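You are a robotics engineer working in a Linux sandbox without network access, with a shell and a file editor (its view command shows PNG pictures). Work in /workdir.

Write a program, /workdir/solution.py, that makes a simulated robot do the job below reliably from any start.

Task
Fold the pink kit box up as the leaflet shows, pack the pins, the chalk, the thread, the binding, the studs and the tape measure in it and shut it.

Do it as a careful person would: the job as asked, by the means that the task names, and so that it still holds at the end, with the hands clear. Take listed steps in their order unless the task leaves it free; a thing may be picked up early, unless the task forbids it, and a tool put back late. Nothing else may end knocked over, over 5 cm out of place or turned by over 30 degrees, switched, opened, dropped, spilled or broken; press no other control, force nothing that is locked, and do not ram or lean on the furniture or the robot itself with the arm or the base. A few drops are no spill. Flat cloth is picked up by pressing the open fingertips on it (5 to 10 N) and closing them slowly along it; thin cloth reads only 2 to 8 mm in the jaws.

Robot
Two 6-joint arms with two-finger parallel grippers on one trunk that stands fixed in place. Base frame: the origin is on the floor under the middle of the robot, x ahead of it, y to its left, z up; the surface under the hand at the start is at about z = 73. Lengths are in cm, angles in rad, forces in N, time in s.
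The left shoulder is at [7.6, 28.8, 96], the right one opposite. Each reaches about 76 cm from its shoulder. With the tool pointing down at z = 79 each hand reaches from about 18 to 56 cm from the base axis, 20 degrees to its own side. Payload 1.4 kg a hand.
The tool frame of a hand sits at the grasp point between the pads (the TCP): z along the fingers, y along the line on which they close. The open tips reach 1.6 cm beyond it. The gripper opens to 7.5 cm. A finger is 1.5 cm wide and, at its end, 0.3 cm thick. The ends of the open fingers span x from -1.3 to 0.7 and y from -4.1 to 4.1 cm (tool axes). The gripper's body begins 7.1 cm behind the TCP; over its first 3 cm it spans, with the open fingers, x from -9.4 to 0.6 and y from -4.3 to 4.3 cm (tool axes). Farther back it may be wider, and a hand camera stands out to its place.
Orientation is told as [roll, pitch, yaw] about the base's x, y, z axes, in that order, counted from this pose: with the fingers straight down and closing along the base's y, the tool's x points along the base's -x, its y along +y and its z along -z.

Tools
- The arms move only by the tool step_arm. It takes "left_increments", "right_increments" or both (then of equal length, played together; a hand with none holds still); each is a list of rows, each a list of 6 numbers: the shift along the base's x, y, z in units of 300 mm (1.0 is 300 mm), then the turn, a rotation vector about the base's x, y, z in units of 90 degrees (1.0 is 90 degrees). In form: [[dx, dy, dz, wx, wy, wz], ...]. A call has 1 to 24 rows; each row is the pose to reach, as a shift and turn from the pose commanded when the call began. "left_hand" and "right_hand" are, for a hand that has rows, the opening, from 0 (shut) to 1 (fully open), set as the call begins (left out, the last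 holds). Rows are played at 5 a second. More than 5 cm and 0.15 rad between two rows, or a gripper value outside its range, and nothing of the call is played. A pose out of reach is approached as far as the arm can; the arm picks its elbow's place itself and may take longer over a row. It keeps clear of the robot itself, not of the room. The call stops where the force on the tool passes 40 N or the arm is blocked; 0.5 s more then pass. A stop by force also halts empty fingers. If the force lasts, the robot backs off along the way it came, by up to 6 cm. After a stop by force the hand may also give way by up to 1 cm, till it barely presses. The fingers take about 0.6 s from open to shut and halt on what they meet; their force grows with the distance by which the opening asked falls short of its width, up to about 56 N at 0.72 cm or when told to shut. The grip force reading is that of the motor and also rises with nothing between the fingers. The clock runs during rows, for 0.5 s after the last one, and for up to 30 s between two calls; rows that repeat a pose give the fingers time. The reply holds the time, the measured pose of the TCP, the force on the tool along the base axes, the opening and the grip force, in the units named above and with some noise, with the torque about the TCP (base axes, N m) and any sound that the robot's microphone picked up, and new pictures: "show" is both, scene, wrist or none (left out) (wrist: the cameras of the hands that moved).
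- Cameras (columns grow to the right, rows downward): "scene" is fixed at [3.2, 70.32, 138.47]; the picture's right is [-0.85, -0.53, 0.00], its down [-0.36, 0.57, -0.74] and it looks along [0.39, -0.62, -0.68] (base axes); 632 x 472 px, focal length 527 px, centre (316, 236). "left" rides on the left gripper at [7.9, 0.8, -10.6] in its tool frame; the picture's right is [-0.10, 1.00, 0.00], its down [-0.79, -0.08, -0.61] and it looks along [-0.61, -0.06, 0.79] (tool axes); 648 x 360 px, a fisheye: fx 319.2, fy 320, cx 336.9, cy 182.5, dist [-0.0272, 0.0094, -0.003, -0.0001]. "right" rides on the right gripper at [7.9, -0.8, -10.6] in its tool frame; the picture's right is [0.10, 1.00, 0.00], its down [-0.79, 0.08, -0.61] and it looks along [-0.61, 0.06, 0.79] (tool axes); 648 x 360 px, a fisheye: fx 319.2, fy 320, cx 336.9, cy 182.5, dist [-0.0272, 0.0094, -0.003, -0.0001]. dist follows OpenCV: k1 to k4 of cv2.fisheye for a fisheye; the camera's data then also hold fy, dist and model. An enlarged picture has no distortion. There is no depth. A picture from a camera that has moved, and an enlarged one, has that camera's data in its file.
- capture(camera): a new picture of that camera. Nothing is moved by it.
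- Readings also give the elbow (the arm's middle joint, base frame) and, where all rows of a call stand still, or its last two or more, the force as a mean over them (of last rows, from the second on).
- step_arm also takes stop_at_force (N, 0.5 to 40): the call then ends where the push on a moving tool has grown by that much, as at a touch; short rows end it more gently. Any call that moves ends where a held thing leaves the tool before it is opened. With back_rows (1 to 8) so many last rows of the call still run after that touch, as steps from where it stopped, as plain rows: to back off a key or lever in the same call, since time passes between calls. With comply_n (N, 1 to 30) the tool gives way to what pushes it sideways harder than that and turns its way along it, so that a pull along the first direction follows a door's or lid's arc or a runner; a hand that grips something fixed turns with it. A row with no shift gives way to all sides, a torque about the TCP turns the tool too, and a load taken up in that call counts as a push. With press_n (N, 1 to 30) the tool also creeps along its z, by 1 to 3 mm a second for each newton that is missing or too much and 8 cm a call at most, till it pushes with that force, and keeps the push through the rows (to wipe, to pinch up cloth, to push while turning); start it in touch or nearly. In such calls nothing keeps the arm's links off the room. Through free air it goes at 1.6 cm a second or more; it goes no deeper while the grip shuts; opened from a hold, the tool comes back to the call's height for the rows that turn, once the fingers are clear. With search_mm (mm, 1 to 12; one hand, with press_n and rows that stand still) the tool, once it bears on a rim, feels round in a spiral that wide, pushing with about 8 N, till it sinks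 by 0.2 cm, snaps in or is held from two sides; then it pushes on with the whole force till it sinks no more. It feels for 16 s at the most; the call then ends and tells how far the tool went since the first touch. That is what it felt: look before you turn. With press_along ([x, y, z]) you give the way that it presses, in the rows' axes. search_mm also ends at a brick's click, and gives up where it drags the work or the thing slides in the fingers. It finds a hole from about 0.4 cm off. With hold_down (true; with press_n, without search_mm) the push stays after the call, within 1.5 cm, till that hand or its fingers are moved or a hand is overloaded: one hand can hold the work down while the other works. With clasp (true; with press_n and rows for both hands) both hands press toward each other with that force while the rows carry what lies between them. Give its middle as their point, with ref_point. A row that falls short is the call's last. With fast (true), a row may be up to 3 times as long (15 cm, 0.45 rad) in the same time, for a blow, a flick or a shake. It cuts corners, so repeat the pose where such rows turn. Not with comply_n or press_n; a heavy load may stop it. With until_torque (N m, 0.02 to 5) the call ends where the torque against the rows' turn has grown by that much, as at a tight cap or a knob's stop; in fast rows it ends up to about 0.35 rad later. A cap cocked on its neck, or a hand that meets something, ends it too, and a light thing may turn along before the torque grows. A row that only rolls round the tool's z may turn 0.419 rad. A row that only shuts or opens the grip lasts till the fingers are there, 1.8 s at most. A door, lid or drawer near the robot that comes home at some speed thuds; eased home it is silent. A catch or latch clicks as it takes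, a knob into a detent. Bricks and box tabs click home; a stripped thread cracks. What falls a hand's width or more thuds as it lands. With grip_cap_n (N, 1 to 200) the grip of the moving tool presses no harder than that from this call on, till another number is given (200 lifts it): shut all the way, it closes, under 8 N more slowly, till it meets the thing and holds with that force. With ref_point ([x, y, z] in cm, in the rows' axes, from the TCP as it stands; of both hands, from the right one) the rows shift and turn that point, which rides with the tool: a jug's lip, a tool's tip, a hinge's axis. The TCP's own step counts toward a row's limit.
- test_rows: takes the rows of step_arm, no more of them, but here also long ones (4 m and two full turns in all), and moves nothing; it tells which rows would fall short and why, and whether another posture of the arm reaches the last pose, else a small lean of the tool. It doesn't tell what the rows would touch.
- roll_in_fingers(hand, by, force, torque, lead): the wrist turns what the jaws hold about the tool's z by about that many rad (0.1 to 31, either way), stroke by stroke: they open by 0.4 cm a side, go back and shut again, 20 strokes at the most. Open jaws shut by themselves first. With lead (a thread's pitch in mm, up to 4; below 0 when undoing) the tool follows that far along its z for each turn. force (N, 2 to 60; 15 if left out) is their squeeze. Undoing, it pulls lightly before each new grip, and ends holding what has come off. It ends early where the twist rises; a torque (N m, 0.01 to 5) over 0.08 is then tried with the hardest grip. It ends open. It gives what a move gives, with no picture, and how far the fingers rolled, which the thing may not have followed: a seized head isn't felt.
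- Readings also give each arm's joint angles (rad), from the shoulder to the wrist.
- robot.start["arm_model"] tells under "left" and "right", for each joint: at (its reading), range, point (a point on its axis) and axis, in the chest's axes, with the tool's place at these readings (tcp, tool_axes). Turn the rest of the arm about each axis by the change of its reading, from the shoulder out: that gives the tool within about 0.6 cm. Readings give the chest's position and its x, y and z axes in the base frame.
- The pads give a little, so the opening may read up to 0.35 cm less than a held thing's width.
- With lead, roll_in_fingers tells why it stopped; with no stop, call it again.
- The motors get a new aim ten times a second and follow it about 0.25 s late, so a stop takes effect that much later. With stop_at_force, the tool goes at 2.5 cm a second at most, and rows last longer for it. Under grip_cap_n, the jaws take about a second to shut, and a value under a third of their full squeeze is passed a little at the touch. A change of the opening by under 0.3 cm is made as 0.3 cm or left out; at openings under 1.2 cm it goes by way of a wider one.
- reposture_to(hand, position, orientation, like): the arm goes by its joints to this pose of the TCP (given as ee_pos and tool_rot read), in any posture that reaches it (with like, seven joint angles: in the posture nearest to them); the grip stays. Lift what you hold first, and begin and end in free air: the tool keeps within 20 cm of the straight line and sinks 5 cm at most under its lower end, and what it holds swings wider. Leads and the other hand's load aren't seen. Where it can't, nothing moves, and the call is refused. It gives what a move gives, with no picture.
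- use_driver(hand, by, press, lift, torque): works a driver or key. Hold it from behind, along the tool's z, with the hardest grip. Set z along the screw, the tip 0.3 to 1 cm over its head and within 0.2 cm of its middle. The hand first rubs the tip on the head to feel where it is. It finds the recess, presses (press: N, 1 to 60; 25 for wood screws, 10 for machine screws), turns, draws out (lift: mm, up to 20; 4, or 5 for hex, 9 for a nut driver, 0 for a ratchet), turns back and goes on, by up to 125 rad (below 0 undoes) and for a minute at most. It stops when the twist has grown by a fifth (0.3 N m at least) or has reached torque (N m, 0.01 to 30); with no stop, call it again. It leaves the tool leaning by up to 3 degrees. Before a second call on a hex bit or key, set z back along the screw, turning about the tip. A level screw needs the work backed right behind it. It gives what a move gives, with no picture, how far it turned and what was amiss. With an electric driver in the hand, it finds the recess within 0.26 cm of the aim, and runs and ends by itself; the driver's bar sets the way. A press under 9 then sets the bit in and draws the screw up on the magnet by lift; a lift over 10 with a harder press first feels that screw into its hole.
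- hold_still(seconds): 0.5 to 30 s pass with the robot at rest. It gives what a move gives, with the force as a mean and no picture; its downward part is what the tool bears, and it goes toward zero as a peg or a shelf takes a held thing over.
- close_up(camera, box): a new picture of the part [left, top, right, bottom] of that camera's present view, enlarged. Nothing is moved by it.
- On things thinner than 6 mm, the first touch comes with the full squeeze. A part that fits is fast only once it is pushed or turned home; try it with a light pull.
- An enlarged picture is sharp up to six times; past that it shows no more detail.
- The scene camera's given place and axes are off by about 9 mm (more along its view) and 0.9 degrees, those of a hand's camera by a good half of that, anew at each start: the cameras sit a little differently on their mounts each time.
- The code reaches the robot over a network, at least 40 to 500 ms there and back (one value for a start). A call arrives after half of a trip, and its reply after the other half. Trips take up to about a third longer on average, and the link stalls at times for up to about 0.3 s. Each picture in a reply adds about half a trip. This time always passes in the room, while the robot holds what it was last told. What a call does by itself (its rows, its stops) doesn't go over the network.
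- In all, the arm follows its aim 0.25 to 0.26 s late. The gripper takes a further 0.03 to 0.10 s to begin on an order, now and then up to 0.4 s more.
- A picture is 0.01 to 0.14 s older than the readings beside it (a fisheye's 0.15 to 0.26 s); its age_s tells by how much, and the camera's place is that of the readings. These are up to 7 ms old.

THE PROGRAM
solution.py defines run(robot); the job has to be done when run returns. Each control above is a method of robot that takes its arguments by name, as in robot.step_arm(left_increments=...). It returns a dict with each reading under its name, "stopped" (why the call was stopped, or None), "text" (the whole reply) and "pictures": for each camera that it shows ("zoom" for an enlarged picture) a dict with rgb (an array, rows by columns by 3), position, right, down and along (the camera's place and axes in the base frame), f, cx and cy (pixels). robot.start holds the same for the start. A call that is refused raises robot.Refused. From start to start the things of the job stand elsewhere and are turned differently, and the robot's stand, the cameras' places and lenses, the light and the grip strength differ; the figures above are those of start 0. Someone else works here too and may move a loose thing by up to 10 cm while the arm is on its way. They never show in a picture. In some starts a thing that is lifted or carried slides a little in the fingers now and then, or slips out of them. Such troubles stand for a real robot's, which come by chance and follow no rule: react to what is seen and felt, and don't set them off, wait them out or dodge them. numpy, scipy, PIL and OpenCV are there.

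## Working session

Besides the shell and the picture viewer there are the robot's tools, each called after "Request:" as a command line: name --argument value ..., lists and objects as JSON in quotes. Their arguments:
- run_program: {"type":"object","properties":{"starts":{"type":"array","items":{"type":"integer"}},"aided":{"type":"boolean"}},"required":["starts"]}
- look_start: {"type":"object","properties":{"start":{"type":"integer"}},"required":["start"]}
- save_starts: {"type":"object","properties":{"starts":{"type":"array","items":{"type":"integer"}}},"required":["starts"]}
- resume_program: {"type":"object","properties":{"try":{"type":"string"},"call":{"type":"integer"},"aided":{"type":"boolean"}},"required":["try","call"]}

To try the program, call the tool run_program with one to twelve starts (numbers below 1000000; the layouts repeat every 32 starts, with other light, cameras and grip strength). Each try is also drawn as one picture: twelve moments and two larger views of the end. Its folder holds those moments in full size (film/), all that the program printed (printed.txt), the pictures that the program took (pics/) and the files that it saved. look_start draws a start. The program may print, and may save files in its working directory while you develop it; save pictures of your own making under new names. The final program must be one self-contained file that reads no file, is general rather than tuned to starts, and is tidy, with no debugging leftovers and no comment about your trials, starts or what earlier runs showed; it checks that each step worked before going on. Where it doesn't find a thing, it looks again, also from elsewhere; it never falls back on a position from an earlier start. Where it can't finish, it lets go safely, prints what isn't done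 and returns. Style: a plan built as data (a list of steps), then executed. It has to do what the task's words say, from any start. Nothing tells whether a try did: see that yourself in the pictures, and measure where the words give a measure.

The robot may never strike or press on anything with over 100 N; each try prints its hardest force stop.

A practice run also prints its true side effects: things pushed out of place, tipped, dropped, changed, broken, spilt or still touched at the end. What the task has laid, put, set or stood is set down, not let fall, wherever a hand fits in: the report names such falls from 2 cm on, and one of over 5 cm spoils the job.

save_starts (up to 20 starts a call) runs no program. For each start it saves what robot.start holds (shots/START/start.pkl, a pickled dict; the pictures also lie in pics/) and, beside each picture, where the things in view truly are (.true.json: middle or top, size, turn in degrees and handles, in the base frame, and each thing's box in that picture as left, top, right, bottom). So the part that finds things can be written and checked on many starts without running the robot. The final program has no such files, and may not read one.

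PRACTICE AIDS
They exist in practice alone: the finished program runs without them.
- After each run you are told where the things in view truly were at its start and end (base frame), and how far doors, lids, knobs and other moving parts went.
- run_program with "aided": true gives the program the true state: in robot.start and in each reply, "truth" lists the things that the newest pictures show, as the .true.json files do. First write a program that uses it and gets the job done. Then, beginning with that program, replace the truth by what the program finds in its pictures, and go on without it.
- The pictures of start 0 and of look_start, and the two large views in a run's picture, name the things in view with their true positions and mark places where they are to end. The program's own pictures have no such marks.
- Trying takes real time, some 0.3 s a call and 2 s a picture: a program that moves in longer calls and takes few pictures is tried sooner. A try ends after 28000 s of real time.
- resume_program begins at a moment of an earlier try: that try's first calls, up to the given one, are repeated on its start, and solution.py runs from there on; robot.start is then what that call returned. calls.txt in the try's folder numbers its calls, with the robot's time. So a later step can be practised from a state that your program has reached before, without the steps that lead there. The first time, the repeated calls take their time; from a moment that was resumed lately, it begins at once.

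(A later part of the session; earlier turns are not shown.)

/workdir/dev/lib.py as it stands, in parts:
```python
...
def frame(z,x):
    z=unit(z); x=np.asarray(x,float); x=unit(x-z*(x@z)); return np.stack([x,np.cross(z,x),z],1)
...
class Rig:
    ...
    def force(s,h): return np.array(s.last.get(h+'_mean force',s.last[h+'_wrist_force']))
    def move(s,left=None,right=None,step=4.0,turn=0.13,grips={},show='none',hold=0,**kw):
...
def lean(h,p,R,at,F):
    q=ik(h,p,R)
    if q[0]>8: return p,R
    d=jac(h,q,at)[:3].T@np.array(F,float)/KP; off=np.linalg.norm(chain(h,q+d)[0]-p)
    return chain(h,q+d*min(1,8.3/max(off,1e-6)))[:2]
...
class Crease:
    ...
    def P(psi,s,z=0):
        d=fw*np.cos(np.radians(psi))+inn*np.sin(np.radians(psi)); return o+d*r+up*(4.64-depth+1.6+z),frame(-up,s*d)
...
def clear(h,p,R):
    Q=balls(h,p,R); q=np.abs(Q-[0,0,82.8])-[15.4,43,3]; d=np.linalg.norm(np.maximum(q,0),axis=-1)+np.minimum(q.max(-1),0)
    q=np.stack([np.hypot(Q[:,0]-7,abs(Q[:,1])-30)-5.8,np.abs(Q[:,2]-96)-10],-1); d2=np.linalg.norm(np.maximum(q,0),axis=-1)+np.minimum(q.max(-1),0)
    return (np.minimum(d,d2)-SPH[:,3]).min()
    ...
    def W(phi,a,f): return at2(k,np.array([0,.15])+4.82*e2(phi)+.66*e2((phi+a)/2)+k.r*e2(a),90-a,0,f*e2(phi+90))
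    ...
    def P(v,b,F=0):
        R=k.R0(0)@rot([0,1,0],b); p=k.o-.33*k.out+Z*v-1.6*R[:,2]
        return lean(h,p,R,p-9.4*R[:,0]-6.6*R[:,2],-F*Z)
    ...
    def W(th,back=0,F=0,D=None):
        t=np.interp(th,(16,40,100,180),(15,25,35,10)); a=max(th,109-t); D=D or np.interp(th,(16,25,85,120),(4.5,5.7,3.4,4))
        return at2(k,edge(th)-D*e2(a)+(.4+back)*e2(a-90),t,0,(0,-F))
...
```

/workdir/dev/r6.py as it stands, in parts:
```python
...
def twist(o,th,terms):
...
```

View /tmp/a.png

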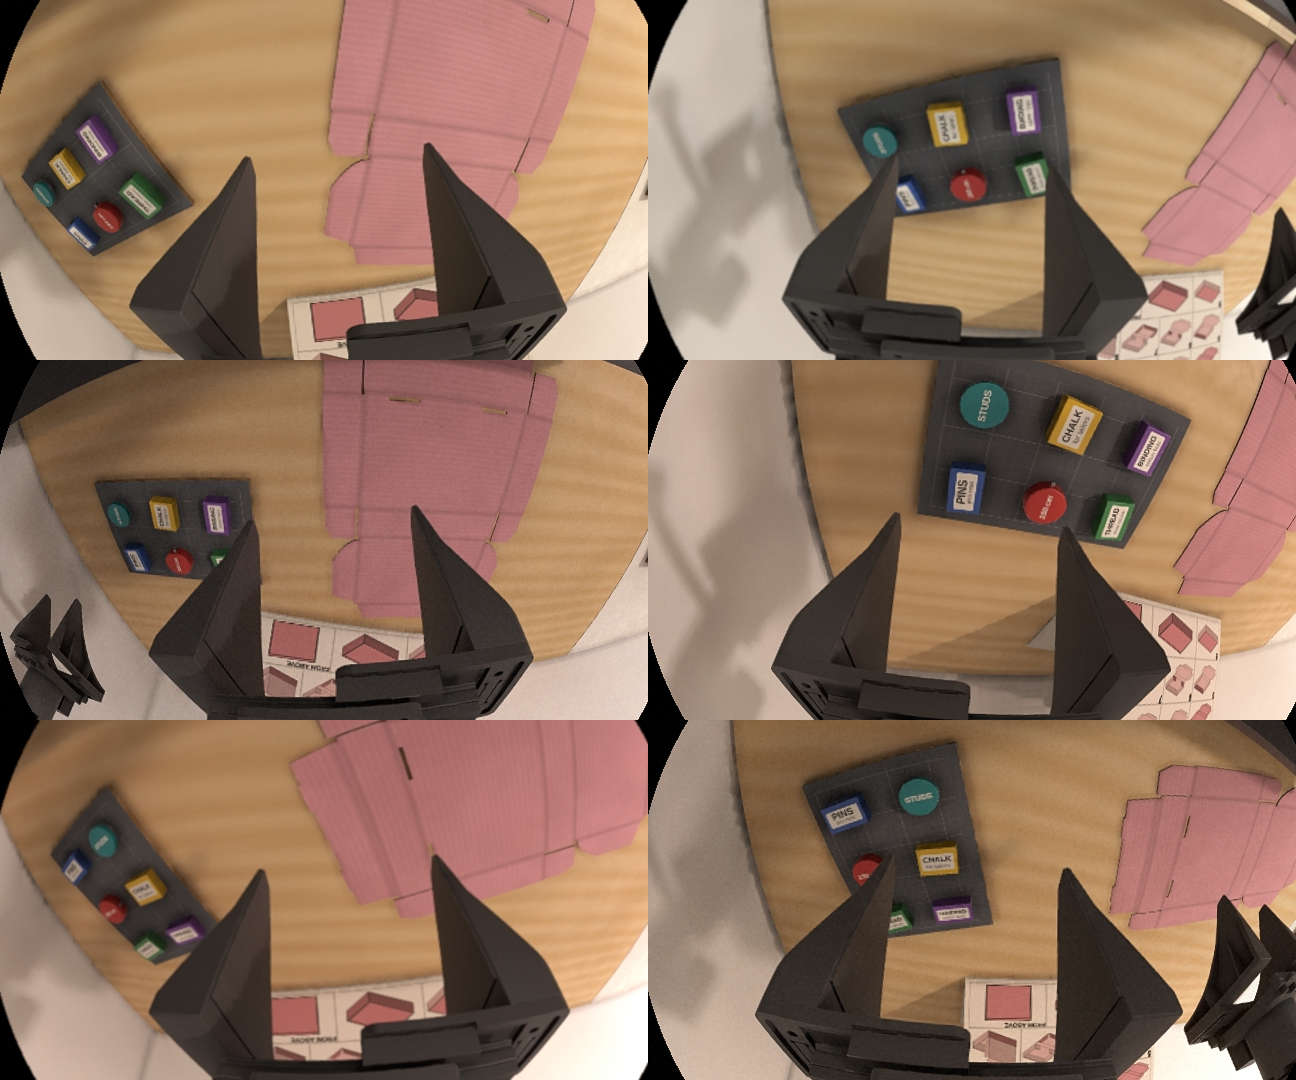

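```bash
mkdir -p /workdir/src && cd /workdir
cat > src/a_base.py <<'E'
"""Fold the pink kit box, pack the six things into it and shut it.

Lengths are in cm, forces in N, and angles in degrees except for the arms' joints.
A pose is a 4 x 4 matrix; most functions also take stacks of them.
"""
import re
from dataclasses import dataclass, field, replace
from functools import lru_cache
from itertools import product

import cv2
import numpy as np
from scipy import ndimage, sparse
from scipy.optimize import minimize
from scipy.sparse.csgraph import dijkstra
from scipy.spatial.transform import Rotation

TABLE = 73.0
HANDS = ('left', 'right')
SIGN = {'left': 1, 'right': -1}
OTHER = {'left': 'right', 'right': 'left'}
X, Y, UP = np.eye(3)


class Trouble(Exception):
    """A step went wrong and has to be looked at again."""


# ---------------------------------------------------------------- geometry

def dot(a, b):
    return (a * b).sum(-1)


def norm(v):
    return np.linalg.norm(v, axis=-1)


def unit(v):
    return v / (norm(v)[..., None] + 1e-12)


def polar(angle):
    return np.stack([np.cos(np.radians(angle)), np.sin(np.radians(angle))], -1)


def wrap(angle):
    return (angle + 180) % 360 - 180


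def turned(rotvec):
    return Rotation.from_rotvec(rotvec).as_matrix()


def rot(axis, angle):
    return turned(np.radians(angle) * np.asarray(axis, float))


def pose(place, axes):
    place, axes = np.asarray(place, float), np.asarray(axes, float)
    result = np.zeros(np.broadcast_shapes(place.shape[:-1], axes.shape[:-2]) + (4, 4))
    result[..., :3, :3], result[..., :3, 3], result[..., 3, 3] = axes, place, 1
    return result


def axes_of(z, x):
    """Axes with the given z, and with x as near as it can be to the given one."""
    z = unit(np.asarray(z, float))
    x = unit(x - z * dot(x, z)[..., None])
    return np.stack([x, np.cross(z, x), z], -1)


def lying(spot):
    """The pose of something that lies on the table at (x, y, yaw)."""
    spot = np.asarray(spot, float)
    (c, s), zero = np.moveaxis(polar(spot[..., 2]), -1, 0), 0 * spot[..., 0]
    return pose(np.stack([spot[..., 0], spot[..., 1], zero + TABLE], -1),
                axes_of(np.stack([zero, zero, zero + 1], -1), np.stack([c, s, zero], -1)))


def carried(T, points):
    """Points given in the frame T, in the outer frame."""
    return np.asarray(points, float) @ np.swapaxes(T[..., :3, :3], -1, -2) + T[..., None, :3, 3]


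def twisted(T, twist):
    """The pose T shifted by twist[:3] and turned about its own origin by twist[3:]."""
    return pose(T[..., :3, 3] + twist[..., :3], turned(twist[..., 3:]) @ T[..., :3, :3])


def twist_to(start, end):
    turn = end[..., :3, :3] @ np.swapaxes(start[..., :3, :3], -1, -2)
    return np.concatenate([end[..., :3, 3] - start[..., :3, 3], Rotation.from_matrix(turn).as_rotvec()], -1)


# ---------------------------------------------------------------- the arms

SHOULDER = {hand: np.array([6.0, 30.0 * SIGN[hand], 96.0]) for hand in HANDS}
NECK, UPPER, FORE, WRIST, HAND, CRANK = 2.0, 26.4, 25.22, 7.4, 16.65, 4.35
ELBOW_BEND = 0.24
TIP = 1.6
JAWS = 7.5
LIMITS = np.array([[-2.58, 3.02], [-1.536, 2.059], [0.36, 3.054], [-1.536, 1.536], [0.035, 3.107], [-2.059, 2.059]]).T
STIFFNESS = np.array([8000, 8000, 8000, 1000, 1000, 1000.0])
FRICTION = np.radians([0.13, 0.33, 0.3, 0.25, 0.2, 0.28])
LINK_MASS = np.array([1.47, 0.98, 0.47, 0.4, 0.75])
MAX_LEAN = 8.3
FINGERS_DOWN = np.diag([-1.0, 1.0, -1.0])

# Balls (x, y, z, radius) in the tool frame that wrap the open gripper, its wrist and its camera.
BALLS = np.array([(x, s * y, z, r) for s in (1, -1) for x, y, z, r in (
    (0, 4, 0.4, 1.6), (-1, 4, -3, 2.5), (-0.8, 4.7, -5.9, 2.8), (-4.6, 4.4, -4.8, 2.7), (-7.9, 4.95, -6.65, 2.5))]
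    + [(-CRANK, 0, -9, 4.5), (-CRANK, 0, -13, 3.3), (-CRANK, 0, -HAND, 3.4),
       (8.6, 0.8, -12.4, 2.2), (4.8, 0, -12.4, 1.7), (1, 0, -13, 1.8)])
BEAM_MIDDLE, BEAM_HALF = np.array([0, 0, 82.8]), np.array([15.4, 43, 3])


def joints(hand, T):
    """The joint angles that put the tool at T; out of reach, the elbow's lies beyond its limit."""
    x, z = T[..., :3, 0], T[..., :3, 2]
    wrist = T[..., :3, 3] - HAND * z - CRANK * x - SHOULDER[hand]
    ahead = unit(wrist * (1, 1, 0))
    across = np.cross(UP, ahead)
    sideways = dot(z, across)
    link = unit(z - across * sideways[..., None])
    end = wrist - WRIST * link
    out, up = dot(end, ahead) - NECK, end[..., 2]
    span = np.hypot(out, up) + 1e-9
    upper = np.arctan2(up, out) + np.arccos(np.clip((UPPER ** 2 + span ** 2 - FORE ** 2) / (2 * UPPER * span), -1, 1))
    fore = np.arctan2(up - UPPER * np.sin(upper), out - UPPER * np.cos(upper))
    pitch = np.arctan2(link[..., 2], dot(link, ahead))
    pitch = np.where(pitch > 1.6, pitch - 2 * np.pi, pitch)
    x0 = np.cross(across, link)
    return np.stack([-SIGN[hand] * np.arctan2(ahead[..., 1], ahead[..., 0]), np.pi / 2 - upper,
                     ELBOW_BEND + upper - fore, fore - pitch - ELBOW_BEND,
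                     np.pi / 2 + SIGN[hand] * np.arcsin(np.clip(sideways, -1, 1)),
                     -SIGN[hand] * np.arctan2(dot(x, np.cross(z, x0)), dot(x, x0))], -1)


def chain(hand, q):
    """The tool's pose, and a point and the axis of each joint, at the joint angles q."""
    s, q = SIGN[hand], np.moveaxis(q, -1, 0)[..., None]
    ahead = X * np.cos(q[0]) - s * Y * np.sin(q[0])
    across = np.cross(UP, ahead)
    pitches = np.pi / 2 - np.cumsum([q[1], q[2] - ELBOW_BEND, q[3] + ELBOW_BEND], 0)
    upper, fore, link = ahead * np.cos(pitches) + UP * np.sin(pitches)
    points = SHOULDER[hand] + np.cumsum([0 * ahead, NECK * ahead, UPPER * upper, FORE * fore, WRIST * link, 0 * ahead], 0)
    z = link * np.sin(q[4]) - s * across * np.cos(q[4])
    x0 = np.cross(across, link)
    x = x0 * np.cos(q[5]) - s * np.cross(z, x0) * np.sin(q[5])
    axes = [0 * ahead - s * UP, across, across, across, -s * x0, -s * z]
    return pose(points[5] + HAND * z + CRANK * x, axes_of(z, x)), np.stack(list(points), -2), np.stack(axes, -2)


def leaned(hand, q, point, force):
    """The joint angles to command so that the soft arm, held at q, presses with this force at this point."""
    T, points, axes = chain(hand, q)
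    give = dot(np.cross(axes, point[..., None, :] - points), force[..., None, :]) / STIFFNESS
    shift = norm(chain(hand, q + give)[0][..., :3, 3] - T[..., :3, 3])
    return q + give * np.minimum(1, MAX_LEAN / (shift + 1e-9))[..., None]


def balls(hand, T):
    return carried(T, BALLS[:, :3] * (1, SIGN[hand], 1))


def box_distance(offsets):
    return norm(np.maximum(offsets, 0)) + np.minimum(offsets.max(-1), 0)


def trunk_gap(hand, T):
    """The gap between the gripper and the robot's beam and shoulders."""
    at = balls(hand, T)
    beam = box_distance(abs(at - BEAM_MIDDLE) - BEAM_HALF)
    shoulder = box_distance(np.stack([np.hypot(at[..., 0] - 7, abs(at[..., 1]) - 30) - 5.8, abs(at[..., 2] - 96) - 10], -1))
    return (np.minimum(beam, shoulder) - BALLS[:, 3]).min(-1)


def joint_room(q):
    return np.minimum(q - LIMITS[0], LIMITS[1] - q).min(-1)


ARM_RADII = np.r_[BALLS[:, 3], np.full(14, 3.6)]


def arm_balls(hand, T):
    """The middles of the balls that wrap the whole arm; their sizes are ARM_RADII."""
    points = chain(hand, joints(hand, T))[1]
    stops = np.r_[np.linspace(1.1, 1.85, 6), np.linspace(2, 3, 7), 3.5]
    return np.concatenate([balls(hand, T), np.maximum(0, 1 - abs(stops[:, None] - np.arange(6))) @ points], -2)


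def arms_gap(hand, T, other_T):
    """The gap between one arm with its tool at T and the other with its tool at other_T."""
    own, other = arm_balls(hand, T), arm_balls(OTHER[hand], other_T)
    return (norm(own[..., None, :] - other[..., None, :, :]) - ARM_RADII[:, None] - ARM_RADII).min((-1, -2))


@lru_cache
def gripper_skin(width):
    """Points (x, y, z, radius) on the gripper, opened this wide, from 2.5 cm above its tips on."""
    skin = []
    for height in (3, 4, 5, 5.8, 6.65, 7.8):
        back = np.interp(height, (1.05, 3.25, 5.2, 6.2, 6.65), (-1.35, -3.35, -5.35, -7.35, -9.4))
        skin += [(x, s * (width / 2 + y), TIP - height, 0) for x in np.linspace(back, 0.6, int((0.6 - back) / 1.6) + 2)
                 for s in (1, -1) for y in (0, 0.25 + 0.344 * min(height, 6.7))]
    skin += [(x, y, TIP - h, 0) for x in np.linspace(-9.4, 0.6, 7) for y in np.linspace(-4.4, 4.4, 5) for h in (8.4, 10.3)]
    skin += [(-CRANK, 0, TIP - h, 3) for h in (13, 16, 19, 22)] + [(x, 0, -12.2, 1) for x in (0, 1.5, 3, 4.5, 6)]
    return np.array(skin + [(8.3, 0, -12, 2.6)])

E
cat > src/b_box.py <<'E'

# ---------------------------------------------------------------- the box

CARD = 0.3
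HALF_LENGTH, HALF_WIDTH, WALL, LID = 10.65, 8.16, 4.82, 15.24


@dataclass(frozen=True)
class Panel:
    """A panel of the flat blank. Its frame has the floor's middle as origin and y toward the lid."""
    parent: str
    hinge: tuple
    outward: tuple
    outline: tuple


def cut_blank():
    def both(*half):
        return half + tuple((-x, y) for x, y in half[::-1])

    blank = {
        'floor': Panel('', (0, 0), (0, 0), both((10.65, -8.16), (10.65, 8.16))),
        'front wall': Panel('floor', (0, -8.16), (0, -1), both((10.75, -12.98), (10.75, -8.16))),
        'wall top': Panel('front wall', (0, -12.98), (0, -1), both((10.35, -13.64), (10.35, -12.98))),
        'inner wall': Panel('wall top', (0, -13.64), (0, -1), both((10.15, -18.26), (10.35, -13.64))),
        'back wall': Panel('floor', (0, 8.16), (0, 1), both((10.68, 8.16), (10.68, 12.98))),
        'lid': Panel('back wall', (0, 12.98), (0, 1), both((10.2, 12.98), (10.2, 28.22))),
        'lid flap': Panel('lid', (0, 28.22), (0, 1), both((9.72, 28.22), (8.58, 32.14)))}
    for s, side in ((-1, 'left '), (1, 'right ')):
        for name, parent, hinge, outward, outline in (
                ('side', 'floor', (10.65, 0), (1, 0), ((10.65, -7.82), (15.47, -7.82), (15.47, 7.82), (10.65, 7.82))),
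                ('front ear', side + 'side', (13.1, -7.82), (0, -1),
                 ((10.93, -7.82), (10.93, -13.8), (14.35, -13.8), (15.29, -11.75), (15.29, -7.82))),
                ('back ear', side + 'side', (13.1, 7.82), (0, 1),
                 ((10.93, 7.82), (15.28, 7.82), (15.28, 11.35), (14.28, 13.33), (10.93, 13.33))),
                ('wing', 'lid', (10.2, 22), (1, 0), ((10.2, 13.4), (11.79, 14.12), (12.61, 15.04), (13.41, 16.27),
                                                     (14.22, 17.96), (14.22, 25.95), (10.2, 27.53)))):
            blank[side + name] = Panel(parent, (s * hinge[0], hinge[1]), (s * outward[0], outward[1]),
                                       tuple((s * x, y) for x, y in outline[::s]))
    return blank


BLANK = cut_blank()
PANELS = list(BLANK)
CREASES = PANELS[1:]


def rides_on(panel, crease):
    return bool(panel) and (panel == crease or rides_on(BLANK[panel].parent, crease))


RIDES = np.array([[rides_on(panel, crease) for crease in CREASES] for panel in PANELS])


def solid(name):
    """A panel's faces (normal, offset, whether it is a bare cut) and points with directions along its rims."""
    creases = [p for n, p in BLANK.items() if p.parent and name in (n, p.parent)]
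    faces, rims = [(*UP, CARD / 2, 0), (*-UP, CARD / 2, 0)], []
    corners = np.array(BLANK[name].outline)
    for a, b in zip(corners, np.roll(corners, -1, 0)):
        along, count = unit(b - a), int(norm(b - a) / 0.6)
        normal = np.array([along[1], -along[0]])
        cut = all(abs((a - p.hinge) @ p.outward) + abs((b - p.hinge) @ p.outward) > 0.01 for p in creases)
        faces.append((*normal, 0, normal @ a, cut))
        rims += [(PANELS.index(name), *a + (b - a) * (k + 0.5) / count, z, *along, 0)
                 for k in range(count) for z in (CARD / 2, -CARD / 2)]
    return np.array(faces), np.array(rims)


FACES = [solid(name)[0] for name in PANELS]
RIMS = np.concatenate([solid(name)[1] for name in PANELS])
RIM_PANEL = RIMS[:, 0].astype(int)


def fold(angles):
    """The pose of each panel in the box's frame, whose origin is on the table."""
    frames = {'floor': pose(UP * CARD / 2, np.eye(3))}
    for name, angle in zip(CREASES, angles):
        panel = BLANK[name]
        turn, hinge = rot(np.cross((*panel.outward, 0), UP), angle), np.array((*panel.hinge, 0))
        frames[name] = frames[panel.parent] @ pose(hinge - turn @ hinge, turn)
    return np.array(list(frames.values()))


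def rim_points(frames, chosen=slice(None)):
    T = frames[RIM_PANEL[chosen]]
    return dot(T[:, :3, :3], RIMS[chosen, None, 1:4]) + T[:, :3, 3]


def hits_pink(frames, origin, rays):
    """Whether each ray first meets a printed face of the card, rather than a cut edge or nothing."""
    depth, pink = np.full(len(rays), np.inf), np.zeros(len(rays), bool)
    for T, faces in zip(frames, FACES):
        normals = faces[:, :3] @ T[:3, :3].T
        rate = rays @ normals.T + 1e-12
        reach = (faces[:, 3] - normals @ (origin - T[:3, 3])) / rate
        entries = np.where(rate < 0, reach, -np.inf)
        near = entries.max(1)
        hit = (near < np.where(rate < 0, np.inf, reach).min(1)) & (near > 0) & (near < depth)
        depth[hit], pink[hit] = near[hit], faces[entries[hit].argmax(1), 4] == 0
    return pink


def card_gap(frames, points):
    """How far points are from the nearest panel."""
    gaps = []
    for T, name in zip(frames, PANELS):
        low, high = np.min(BLANK[name].outline, 0), np.max(BLANK[name].outline, 0)
        local = (points - T[:3, 3]) @ T[:3, :3]
        gaps.append(box_distance(abs(local - (*(low + high) / 2, 0)) - (*(high - low) / 2, CARD / 2)))
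    return np.min(gaps, 0)

E
cat > src/t_kin.py <<'E'
import pickle,time,sys
exec(open('/workdir/src/a_base.py').read()+open('/workdir/src/b_box.py').read())
sys.path.insert(0,'/workdir/dev'); import lib
rng=np.random.default_rng(0)
for h in HANDS:
    q=LIMITS[0]+rng.random((15000,6))*(LIMITS[1]-LIMITS[0]); q[:,1]=rng.uniform(0,1,15000); q[:,2]=rng.uniform(.5,2,15000); q[:,3]=rng.uniform(0,1.2,15000)
    t=time.time(); T,P,A=chain(h,q); t1=time.time(); q2=joints(h,T); t2=time.time(); g=trunk_gap(h,T); t3=time.time()
    p,R,P0,A0=lib.chain(h,q[0]); print(np.median(abs(q-q2).max(1)),(abs(q-q2).max(1)>1e-6).mean(),abs(T[0,:3,3]-p).max(),abs(T[0,:3,:3]-R).max(),abs(P[0]-P0).max(),abs(A[0]-A0).max(),g[0],lib.clear(h,p,R),t1-t,t2-t1,t3-t2)
    print(chain(h,leaned(h,q[0],p,np.array([0,0,-10.])))[0][:3,3],lib.lean(h,p,R,p,[0,0,-10])[0])
S=[pickle.load(open(f'/workdir/shots/{s}/start.pkl','rb')) for s in range(32)]
print({tuple(s['chest position']) for s in S},{tuple(s['arm_model']['left']['point'][0]) for s in S}); print(S[0].keys()); print(len(RIMS))
E
python3 src/t_kin.py
```

```text
6.066491753387027e-11 0.0 1.4210854715202004e-14 1.8847146066036657e-12 1.4210854715202004e-14 1.6653345369377348e-16 23.00030929353059 23.000309293516768 0.010216474533081055 0.003156900405883789 0.04238557815551758
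[ 44.36  -8.77 108.19] [ 44.36  -8.77 108.19]
6.076583680680869e-11 0.0 1.4210854715202004e-14 1.3640200080544673e-12 1.4210854715202004e-14 1.1102230246251565e-16 25.712121767434045 25.712121767427515 0.008123159408569336 0.003134012222290039 0.03271794319152832
[ 48.9  -27.72  95.63] [ 48.9  -27.72  95.63]
{(-0.0, 0.01, 96.03), (0.0, 0.0, 96.0), (-0.01, -0.01, 96.01), (-0.01, -0.01, 96.0), (-0.01, 0.03, 95.98), (0.01, -0.01, 96.0), (0.0, -0.02, 96.0), (-0.01, 0.01, 95.99), (0.02, -0.0, 96.02), (-0.0, 0.01, 96.01), (0.0, 0.01, 96.0), (-0.01, 0.0, 96.0), (0.01, -0.0, 96.01), (0.01, -0.0, 96.0), (0.0, -0.01, 96.01), (0.0, -0.01, 96.0), (-0.0, 0.0, 96.03), (-0.02, 0.02, 96.0), (0.01, 0.01, 95.98), (0.02, -0.01, 95.99), (-0.0, 0.01, 95.99), (-0.01, 0.0, 95.99), (-0.0, -0.01, 95.99)} {(6.0, 30.0, -4.09)}
dict_keys(['stopped', 'text', 'time', 'left_ee_pos', 'left_tool_rot', 'left_wrist_force', 'left_moment', 'left_grip_width', 'left_grasp_force', 'left_joint angles', 'left_elbow', 'right_ee_pos', 'right_tool_rot', 'right_wrist_force', 'right_moment', 'right_grip_width', 'right_grasp_force', 'right_joint angles', 'right_elbow', 'chest position', 'chest axes', 'pictures', 'arm_model'])
1990
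```

```bash
cd /workdir && cat > src/c_eye.py <<'E'

# ---------------------------------------------------------------- pictures

@dataclass(frozen=True)
class View:
    """A picture. Its camera's pose has right, down and along as axes."""
    camera: str
    rgb: np.ndarray
    at: np.ndarray
    focal: np.ndarray
    centre: np.ndarray
    fisheye: np.ndarray

    @classmethod
    def of(cls, camera, picture):
        axes = np.stack([picture[key] for key in ('right', 'down', 'along')], -1)
        return cls(camera, picture['rgb'], pose(picture['position'], Rotation.from_matrix(axes).as_matrix()),
                   np.array([picture['f'], picture.get('fy', picture['f'])]), np.array([picture['cx'], picture['cy']]),
                   np.array(picture['dist'] if picture.get('model') == 'fisheye' else []))

    @property
    def origin(self):
        return self.at[:3, 3]

    def project(self, points):
        local = (points - self.origin) @ self.at[:3, :3]
        if len(self.fisheye):
            radius = norm(local[..., :2]) + 1e-9
            angle = np.arctan2(radius, local[..., 2])
            scale = np.where(angle < 1.02, angle * np.polyval([*self.fisheye[::-1], 1], angle ** 2), 10) / radius
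        else:
            scale = 1 / np.maximum(local[..., 2], 1e-3)
        return self.centre + self.focal * local[..., :2] * scale[..., None]

    def shows(self, pixels):
        return ((pixels > 3) & (pixels < np.array(self.rgb.shape[1::-1]) - 4)).all(-1)

    def slopes(self, points, normals):
        """How fast the points' pixels move along the normals when the points move."""
        moved = self.project(points[:, None] + 0.01 * np.eye(3)) - self.project(points)[:, None]
        return dot(moved, normals[:, None]) / 0.01

    def normals(self, points, along, toward):
        """The pixels of points on edges, and the edges' normals in the picture, on the side of toward."""
        pixels = self.project(points)
        normals = unit(self.project(points + 0.05 * along) - pixels)[:, ::-1] * (1, -1)
        return pixels, normals * np.sign(dot(self.project(points + 0.05 * toward) - pixels, normals))[:, None]

    def cover(self, middles, radii):
        """A mask of the pixels that these balls cover."""
        mask = np.zeros(self.rgb.shape[:2], np.uint8)
        for pixel, middle, radius in zip(self.project(middles), middles, radii):
            if abs(pixel).max() < 3000:
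                size = self.focal[0] * radius / max(norm(middle - self.origin), radius)
                cv2.circle(mask, tuple(int(v) for v in pixel), int(size), 1, -1)
        return mask > 0


def sample(image, pixels):
    return ndimage.map_coordinates(image, [pixels[..., 1], pixels[..., 0]], order=1, cval=np.nan)


def log_colour(rgb):
    """Per pixel: log(red / green), log(blue / green) and the log of the brightest channel."""
    logs = np.log(cv2.GaussianBlur(rgb.astype(np.float32), (0, 0), 0.7) + 6)
    return logs[..., 0] - logs[..., 1], logs[..., 2] - logs[..., 1], logs.max(-1)


def pinkness(rgb):
    """1 on the card's printed faces, 0 on other things, and NaN on the dark gripper and board."""
    red, blue, bright = log_colour(rgb)
    card = (red > 0.26) & (red < 0.7) & (abs(blue) < 0.14) & (bright > 4.6)
    red0, blue0 = (min(np.median(red[card]), 0.45), np.median(blue[card])) if card.sum() > 800 else (0.38, -0.01)
    red, blue = red - red0, blue - blue0
    pink = np.clip(np.minimum.reduce([1 + red / 0.28, 1 + blue / 0.32, (0.85 - red) / 0.3, (0.5 - blue) / 0.3]), 0, 1)
    dark = ndimage.binary_opening((bright < 4.65) & (pink < 0.5) & (blue > -0.2), np.ones((9, 9)))
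    return np.where(ndimage.binary_dilation(dark, np.ones((7, 7))), np.nan, pink).astype(np.float32)


def find_falls(image, pixels, normals, reach):
    """Along each normal, within its reach: where the image falls, whether it does, and whether that is in view."""
    steps = np.arange(-np.ceil(reach.max(initial=1)) - 2, np.ceil(reach.max(initial=1)) + 2.1, 0.5)
    lines = pixels[:, None] + normals[:, None] * steps[:, None]
    values = np.mean([sample(image, lines + k * normals[:, None, ::-1] * (1, -1)) for k in (-2, 0, 2)], 0)
    windows = np.lib.stride_tricks.sliding_window_view(values, 9, 1)
    falls = windows[..., :3].mean(-1) - windows[..., -3:].mean(-1)
    in_view = np.isfinite(falls[:, falls.shape[1] // 2])
    away = abs(steps[4:-4]) / reach[:, None]
    falls = np.where(away <= 1, np.nan_to_num(falls), 0)
    rows, best = np.arange(len(pixels)), (falls * (1 - 0.4 * away ** 2)).argmax(1)
    window = np.nan_to_num(windows[rows, best])
    high, low = window[:, :2].mean(1, keepdims=True), window[:, -2:].mean(1, keepdims=True)
    offsets = steps[best] - 0.25 + 0.5 * np.clip((window - low) / (high - low + 1e-6), 0, 1).sum(1)
    return offsets, falls[rows, best] > 0.4, in_view


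def card_edges(view, frames):
    """The rim points at which pink should meet something else: which, where, their pixels and normals."""
    chosen = np.flatnonzero(view.shows(view.project(rim_points(frames))))
    points = rim_points(frames, chosen)
    along = dot(frames[RIM_PANEL[chosen], :3, :3], RIMS[chosen, None, 4:])
    rays = unit(points - view.origin)
    across = np.cross(rays, along)
    beside = rays + np.array([0.4, 2, -0.4, -2])[:, None, None] * unit(across) / view.focal[0]
    pink = hits_pink(frames, view.origin, beside.reshape(-1, 3)).reshape(4, -1)
    keep = (pink[0] == pink[1]) & (pink[2] == pink[3]) & (pink[0] != pink[2]) & (norm(across) > 0.25)
    outward = unit(across) * np.where(pink[0], -1, 1)[:, None]
    return (chosen[keep], points[keep], *view.normals(points[keep], along[keep], outward[keep]))

E
cat > src/t_fing.py <<'E'
import pickle,time,sys
exec(''.join(open(f'/workdir/src/{f}.py').read() for f in('a_base','b_box','c_eye')))
from scipy.optimize import least_squares
np.set_printoptions(precision=3,suppress=True,linewidth=180)
V0=np.array([[(.6,.25,1.6),(.6,.6,.6),(.6,.94,-.4),(.6,1.63,-2.4),(.6,2.3,-4.4)],[(-.65,0,1.6),(-1.35,.05,.55),(-2.3,.11,-.5),(-3.35,.17,-1.65),(-4.6,.24,-2.9)]])
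def outline(V,w=7.5):
    P=[];D=[];O=[]
    for s in(1,-1):
        for line,o in zip(V,(1,-1)):
            for a,b in zip(line,line[1:]):
                for t in(.2,.5,.8): P.append((a+(b-a)*t+(0,w/2,0))*(1,s,1)); D.append(unit(b-a)*(1,s,1)); O.append((0,s*o,0))
    return np.array(P),np.array(D),np.array(O,float)
data=[]
for s in range(32):
    st=pickle.load(open(f'/workdir/shots/{s}/start.pkl','rb'))
    for h in HANDS:
        v=View.of(h,st['pictures'][h]); T=pose(st[h+'_ee_pos'],Rotation.from_euler('xyz',st[h+'_tool_rot']).as_matrix()@FINGERS_DOWN)
        v=replace(v,at=np.linalg.inv(T)@v.at); img=np.clip((135-cv2.GaussianBlur(v.rgb.max(-1).astype('f4'),(0,0),.7))/65,0,1); data.append((v,img))
print(data[0][0].at,data[2][0].at,[d[0].focal for d in data[:6]])
SD=np.array([.5]*3+[.012]*3); V=V0.copy()
for it in range(4):
    P,D,O=outline(V); obs=[]; Xs=[]
    for v,img in data:
        x=np.zeros(6)
        for W in(35,20,10,5,3):
            w=replace(v,at=twisted(v.at,x)); u,n=w.normals(P,D,O); off,ok,_=find_falls(img,u,n,np.full(len(P),W)); m=u+n*off[:,None]
            r=least_squares(lambda x:np.r_[ok*dot(replace(v,at=twisted(v.at,x)).project(P)-m,n),x/SD*.5],x,loss='cauchy',f_scale=max(.5,W/8)); x=r.x
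        obs.append((m,n,ok,r.fun[:-6])); Xs.append(x)
    Xs=np.array(Xs); R=np.array([o[3] for o in obs]); OK=np.array([o[2] for o in obs])
    print('mean',Xs.mean(0),'sd',Xs.std(0),'res',np.median(abs(R[OK])),OK.mean(),OK.mean(1).min())
    Xc=Xs-Xs.mean(0); views=[replace(v,at=twisted(v.at,x)) for (v,_),x in zip(data,Xc)]
    def mk(p): W=V0.copy(); W[0,:,1]+=p[:5]; W[1,:,1]+=p[5:10]; W[1,:,0]+=p[10:15]; return W
    r=least_squares(lambda p:np.r_[np.concatenate([o[2]*dot(w.project(outline(mk(p))[0])-o[0],o[1]) for w,o in zip(views,obs)]),p[10:]*30],np.zeros(15),loss='cauchy'); V=mk(r.x)
print(V); print(np.round([np.median(R[OK[:,i],i]) for i in range(len(P))],1)); print(Xs[0::2].mean(0),Xs[1::2].mean(0)); print(Xs[26:28],Xs[56:58])
ims=[]
for (v,_),x in list(zip(data,Xs))[:4]:
    im=cv2.resize(v.rgb,None,fx=2,fy=2)
    for u in replace(v,at=twisted(v.at,x)).project(P): cv2.circle(im,tuple(int(a*2+.5) for a in u),2,(0,255,0),-1)
    ims.append(im[240:700,220:1180])
cv2.imwrite('/tmp/a.png',np.vstack(ims[:2])[...,::-1])
E
python3 src/t_fing.py
```

```text
[[ -0.097  -0.788  -0.608   7.999]
 [  0.995  -0.079  -0.057   0.779]
 [ -0.003  -0.611   0.792 -10.657]
 [  0.      0.      0.      1.   ]] [[ -0.098  -0.787  -0.609   8.005]
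 [  0.995  -0.077  -0.06    0.833]
 [  0.     -0.612   0.791 -10.641]
 [  0.      0.      0.      1.   ]] [array([319.2, 320. ]), array([319.2, 320. ]), array([319.2, 320. ]), array([319.2, 320. ]), array([319.2, 320. ]), array([319.2, 320. ])]
mean [ 0.124  0.041  0.066  0.001  0.006 -0.001] sd [0.461 0.294 0.539 0.007 0.018 0.004] res 0.4324143626481062 0.8766276041666666 0.5833333333333334
mean [ 0.148  0.039  0.191  0.    -0.02  -0.   ] sd [0.461 0.301 0.516 0.006 0.008 0.007] res 0.17252733353895316 0.8678385416666666 0.5625
mean [-0.002  0.044  0.038  0.    -0.002  0.   ] sd [0.451 0.297 0.521 0.005 0.007 0.006] res 0.15498307450359972 0.8697916666666666 0.5833333333333334
mean [-0.011  0.044  0.022  0.    -0.     0.   ] sd [0.451 0.297 0.521 0.005 0.007 0.006] res 0.16185632110381099 0.87109375 0.5833333333333334
[[[ 0.6    0.269  1.6  ]
  [ 0.6    0.498  0.6  ]
  [ 0.6    0.601 -0.4  ]
  [ 0.6    1.274 -2.4  ]
  [ 0.6    2.169 -4.4  ]]

 [[-0.637  0.072  1.6  ]
  [-1.34   0.016  0.55 ]
  [-2.299  0.06  -0.5  ]
  [-3.351  0.147 -1.65 ]
  [-4.599  0.245 -2.9  ]]]
[ 0.1  0.2  0.4  0.3 -0.1 -0.5  0.4  0.7 -0.  -0.4 -0.1  0.1  0.1  0.2  0.2  0.1 -0.   0.1  0.2  0.1 -0.1 -0.1 -0.1 -0.1 -0.2 -0.1  0.2  0.1 -0.2 -0.6  0.2  0.6 -0.1 -0.4 -0.1
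  0.2  0.1  0.1  0.2 -0.  -0.1  0.   0.1 -0.  -0.1 -0.1 -0.1 -0.1]
[-0.131 -0.03   0.112  0.002  0.001  0.002] [ 0.109  0.118 -0.067 -0.002 -0.001 -0.001]
[[-0.215 -0.071  0.394 -0.003  0.008 -0.002]
 [ 0.18   0.058 -0.146  0.001  0.005 -0.007]] [[-0.218 -0.069 -0.224 -0.003 -0.01  -0.009]
 [-0.562 -0.09  -0.074 -0.002 -0.003  0.002]]
```

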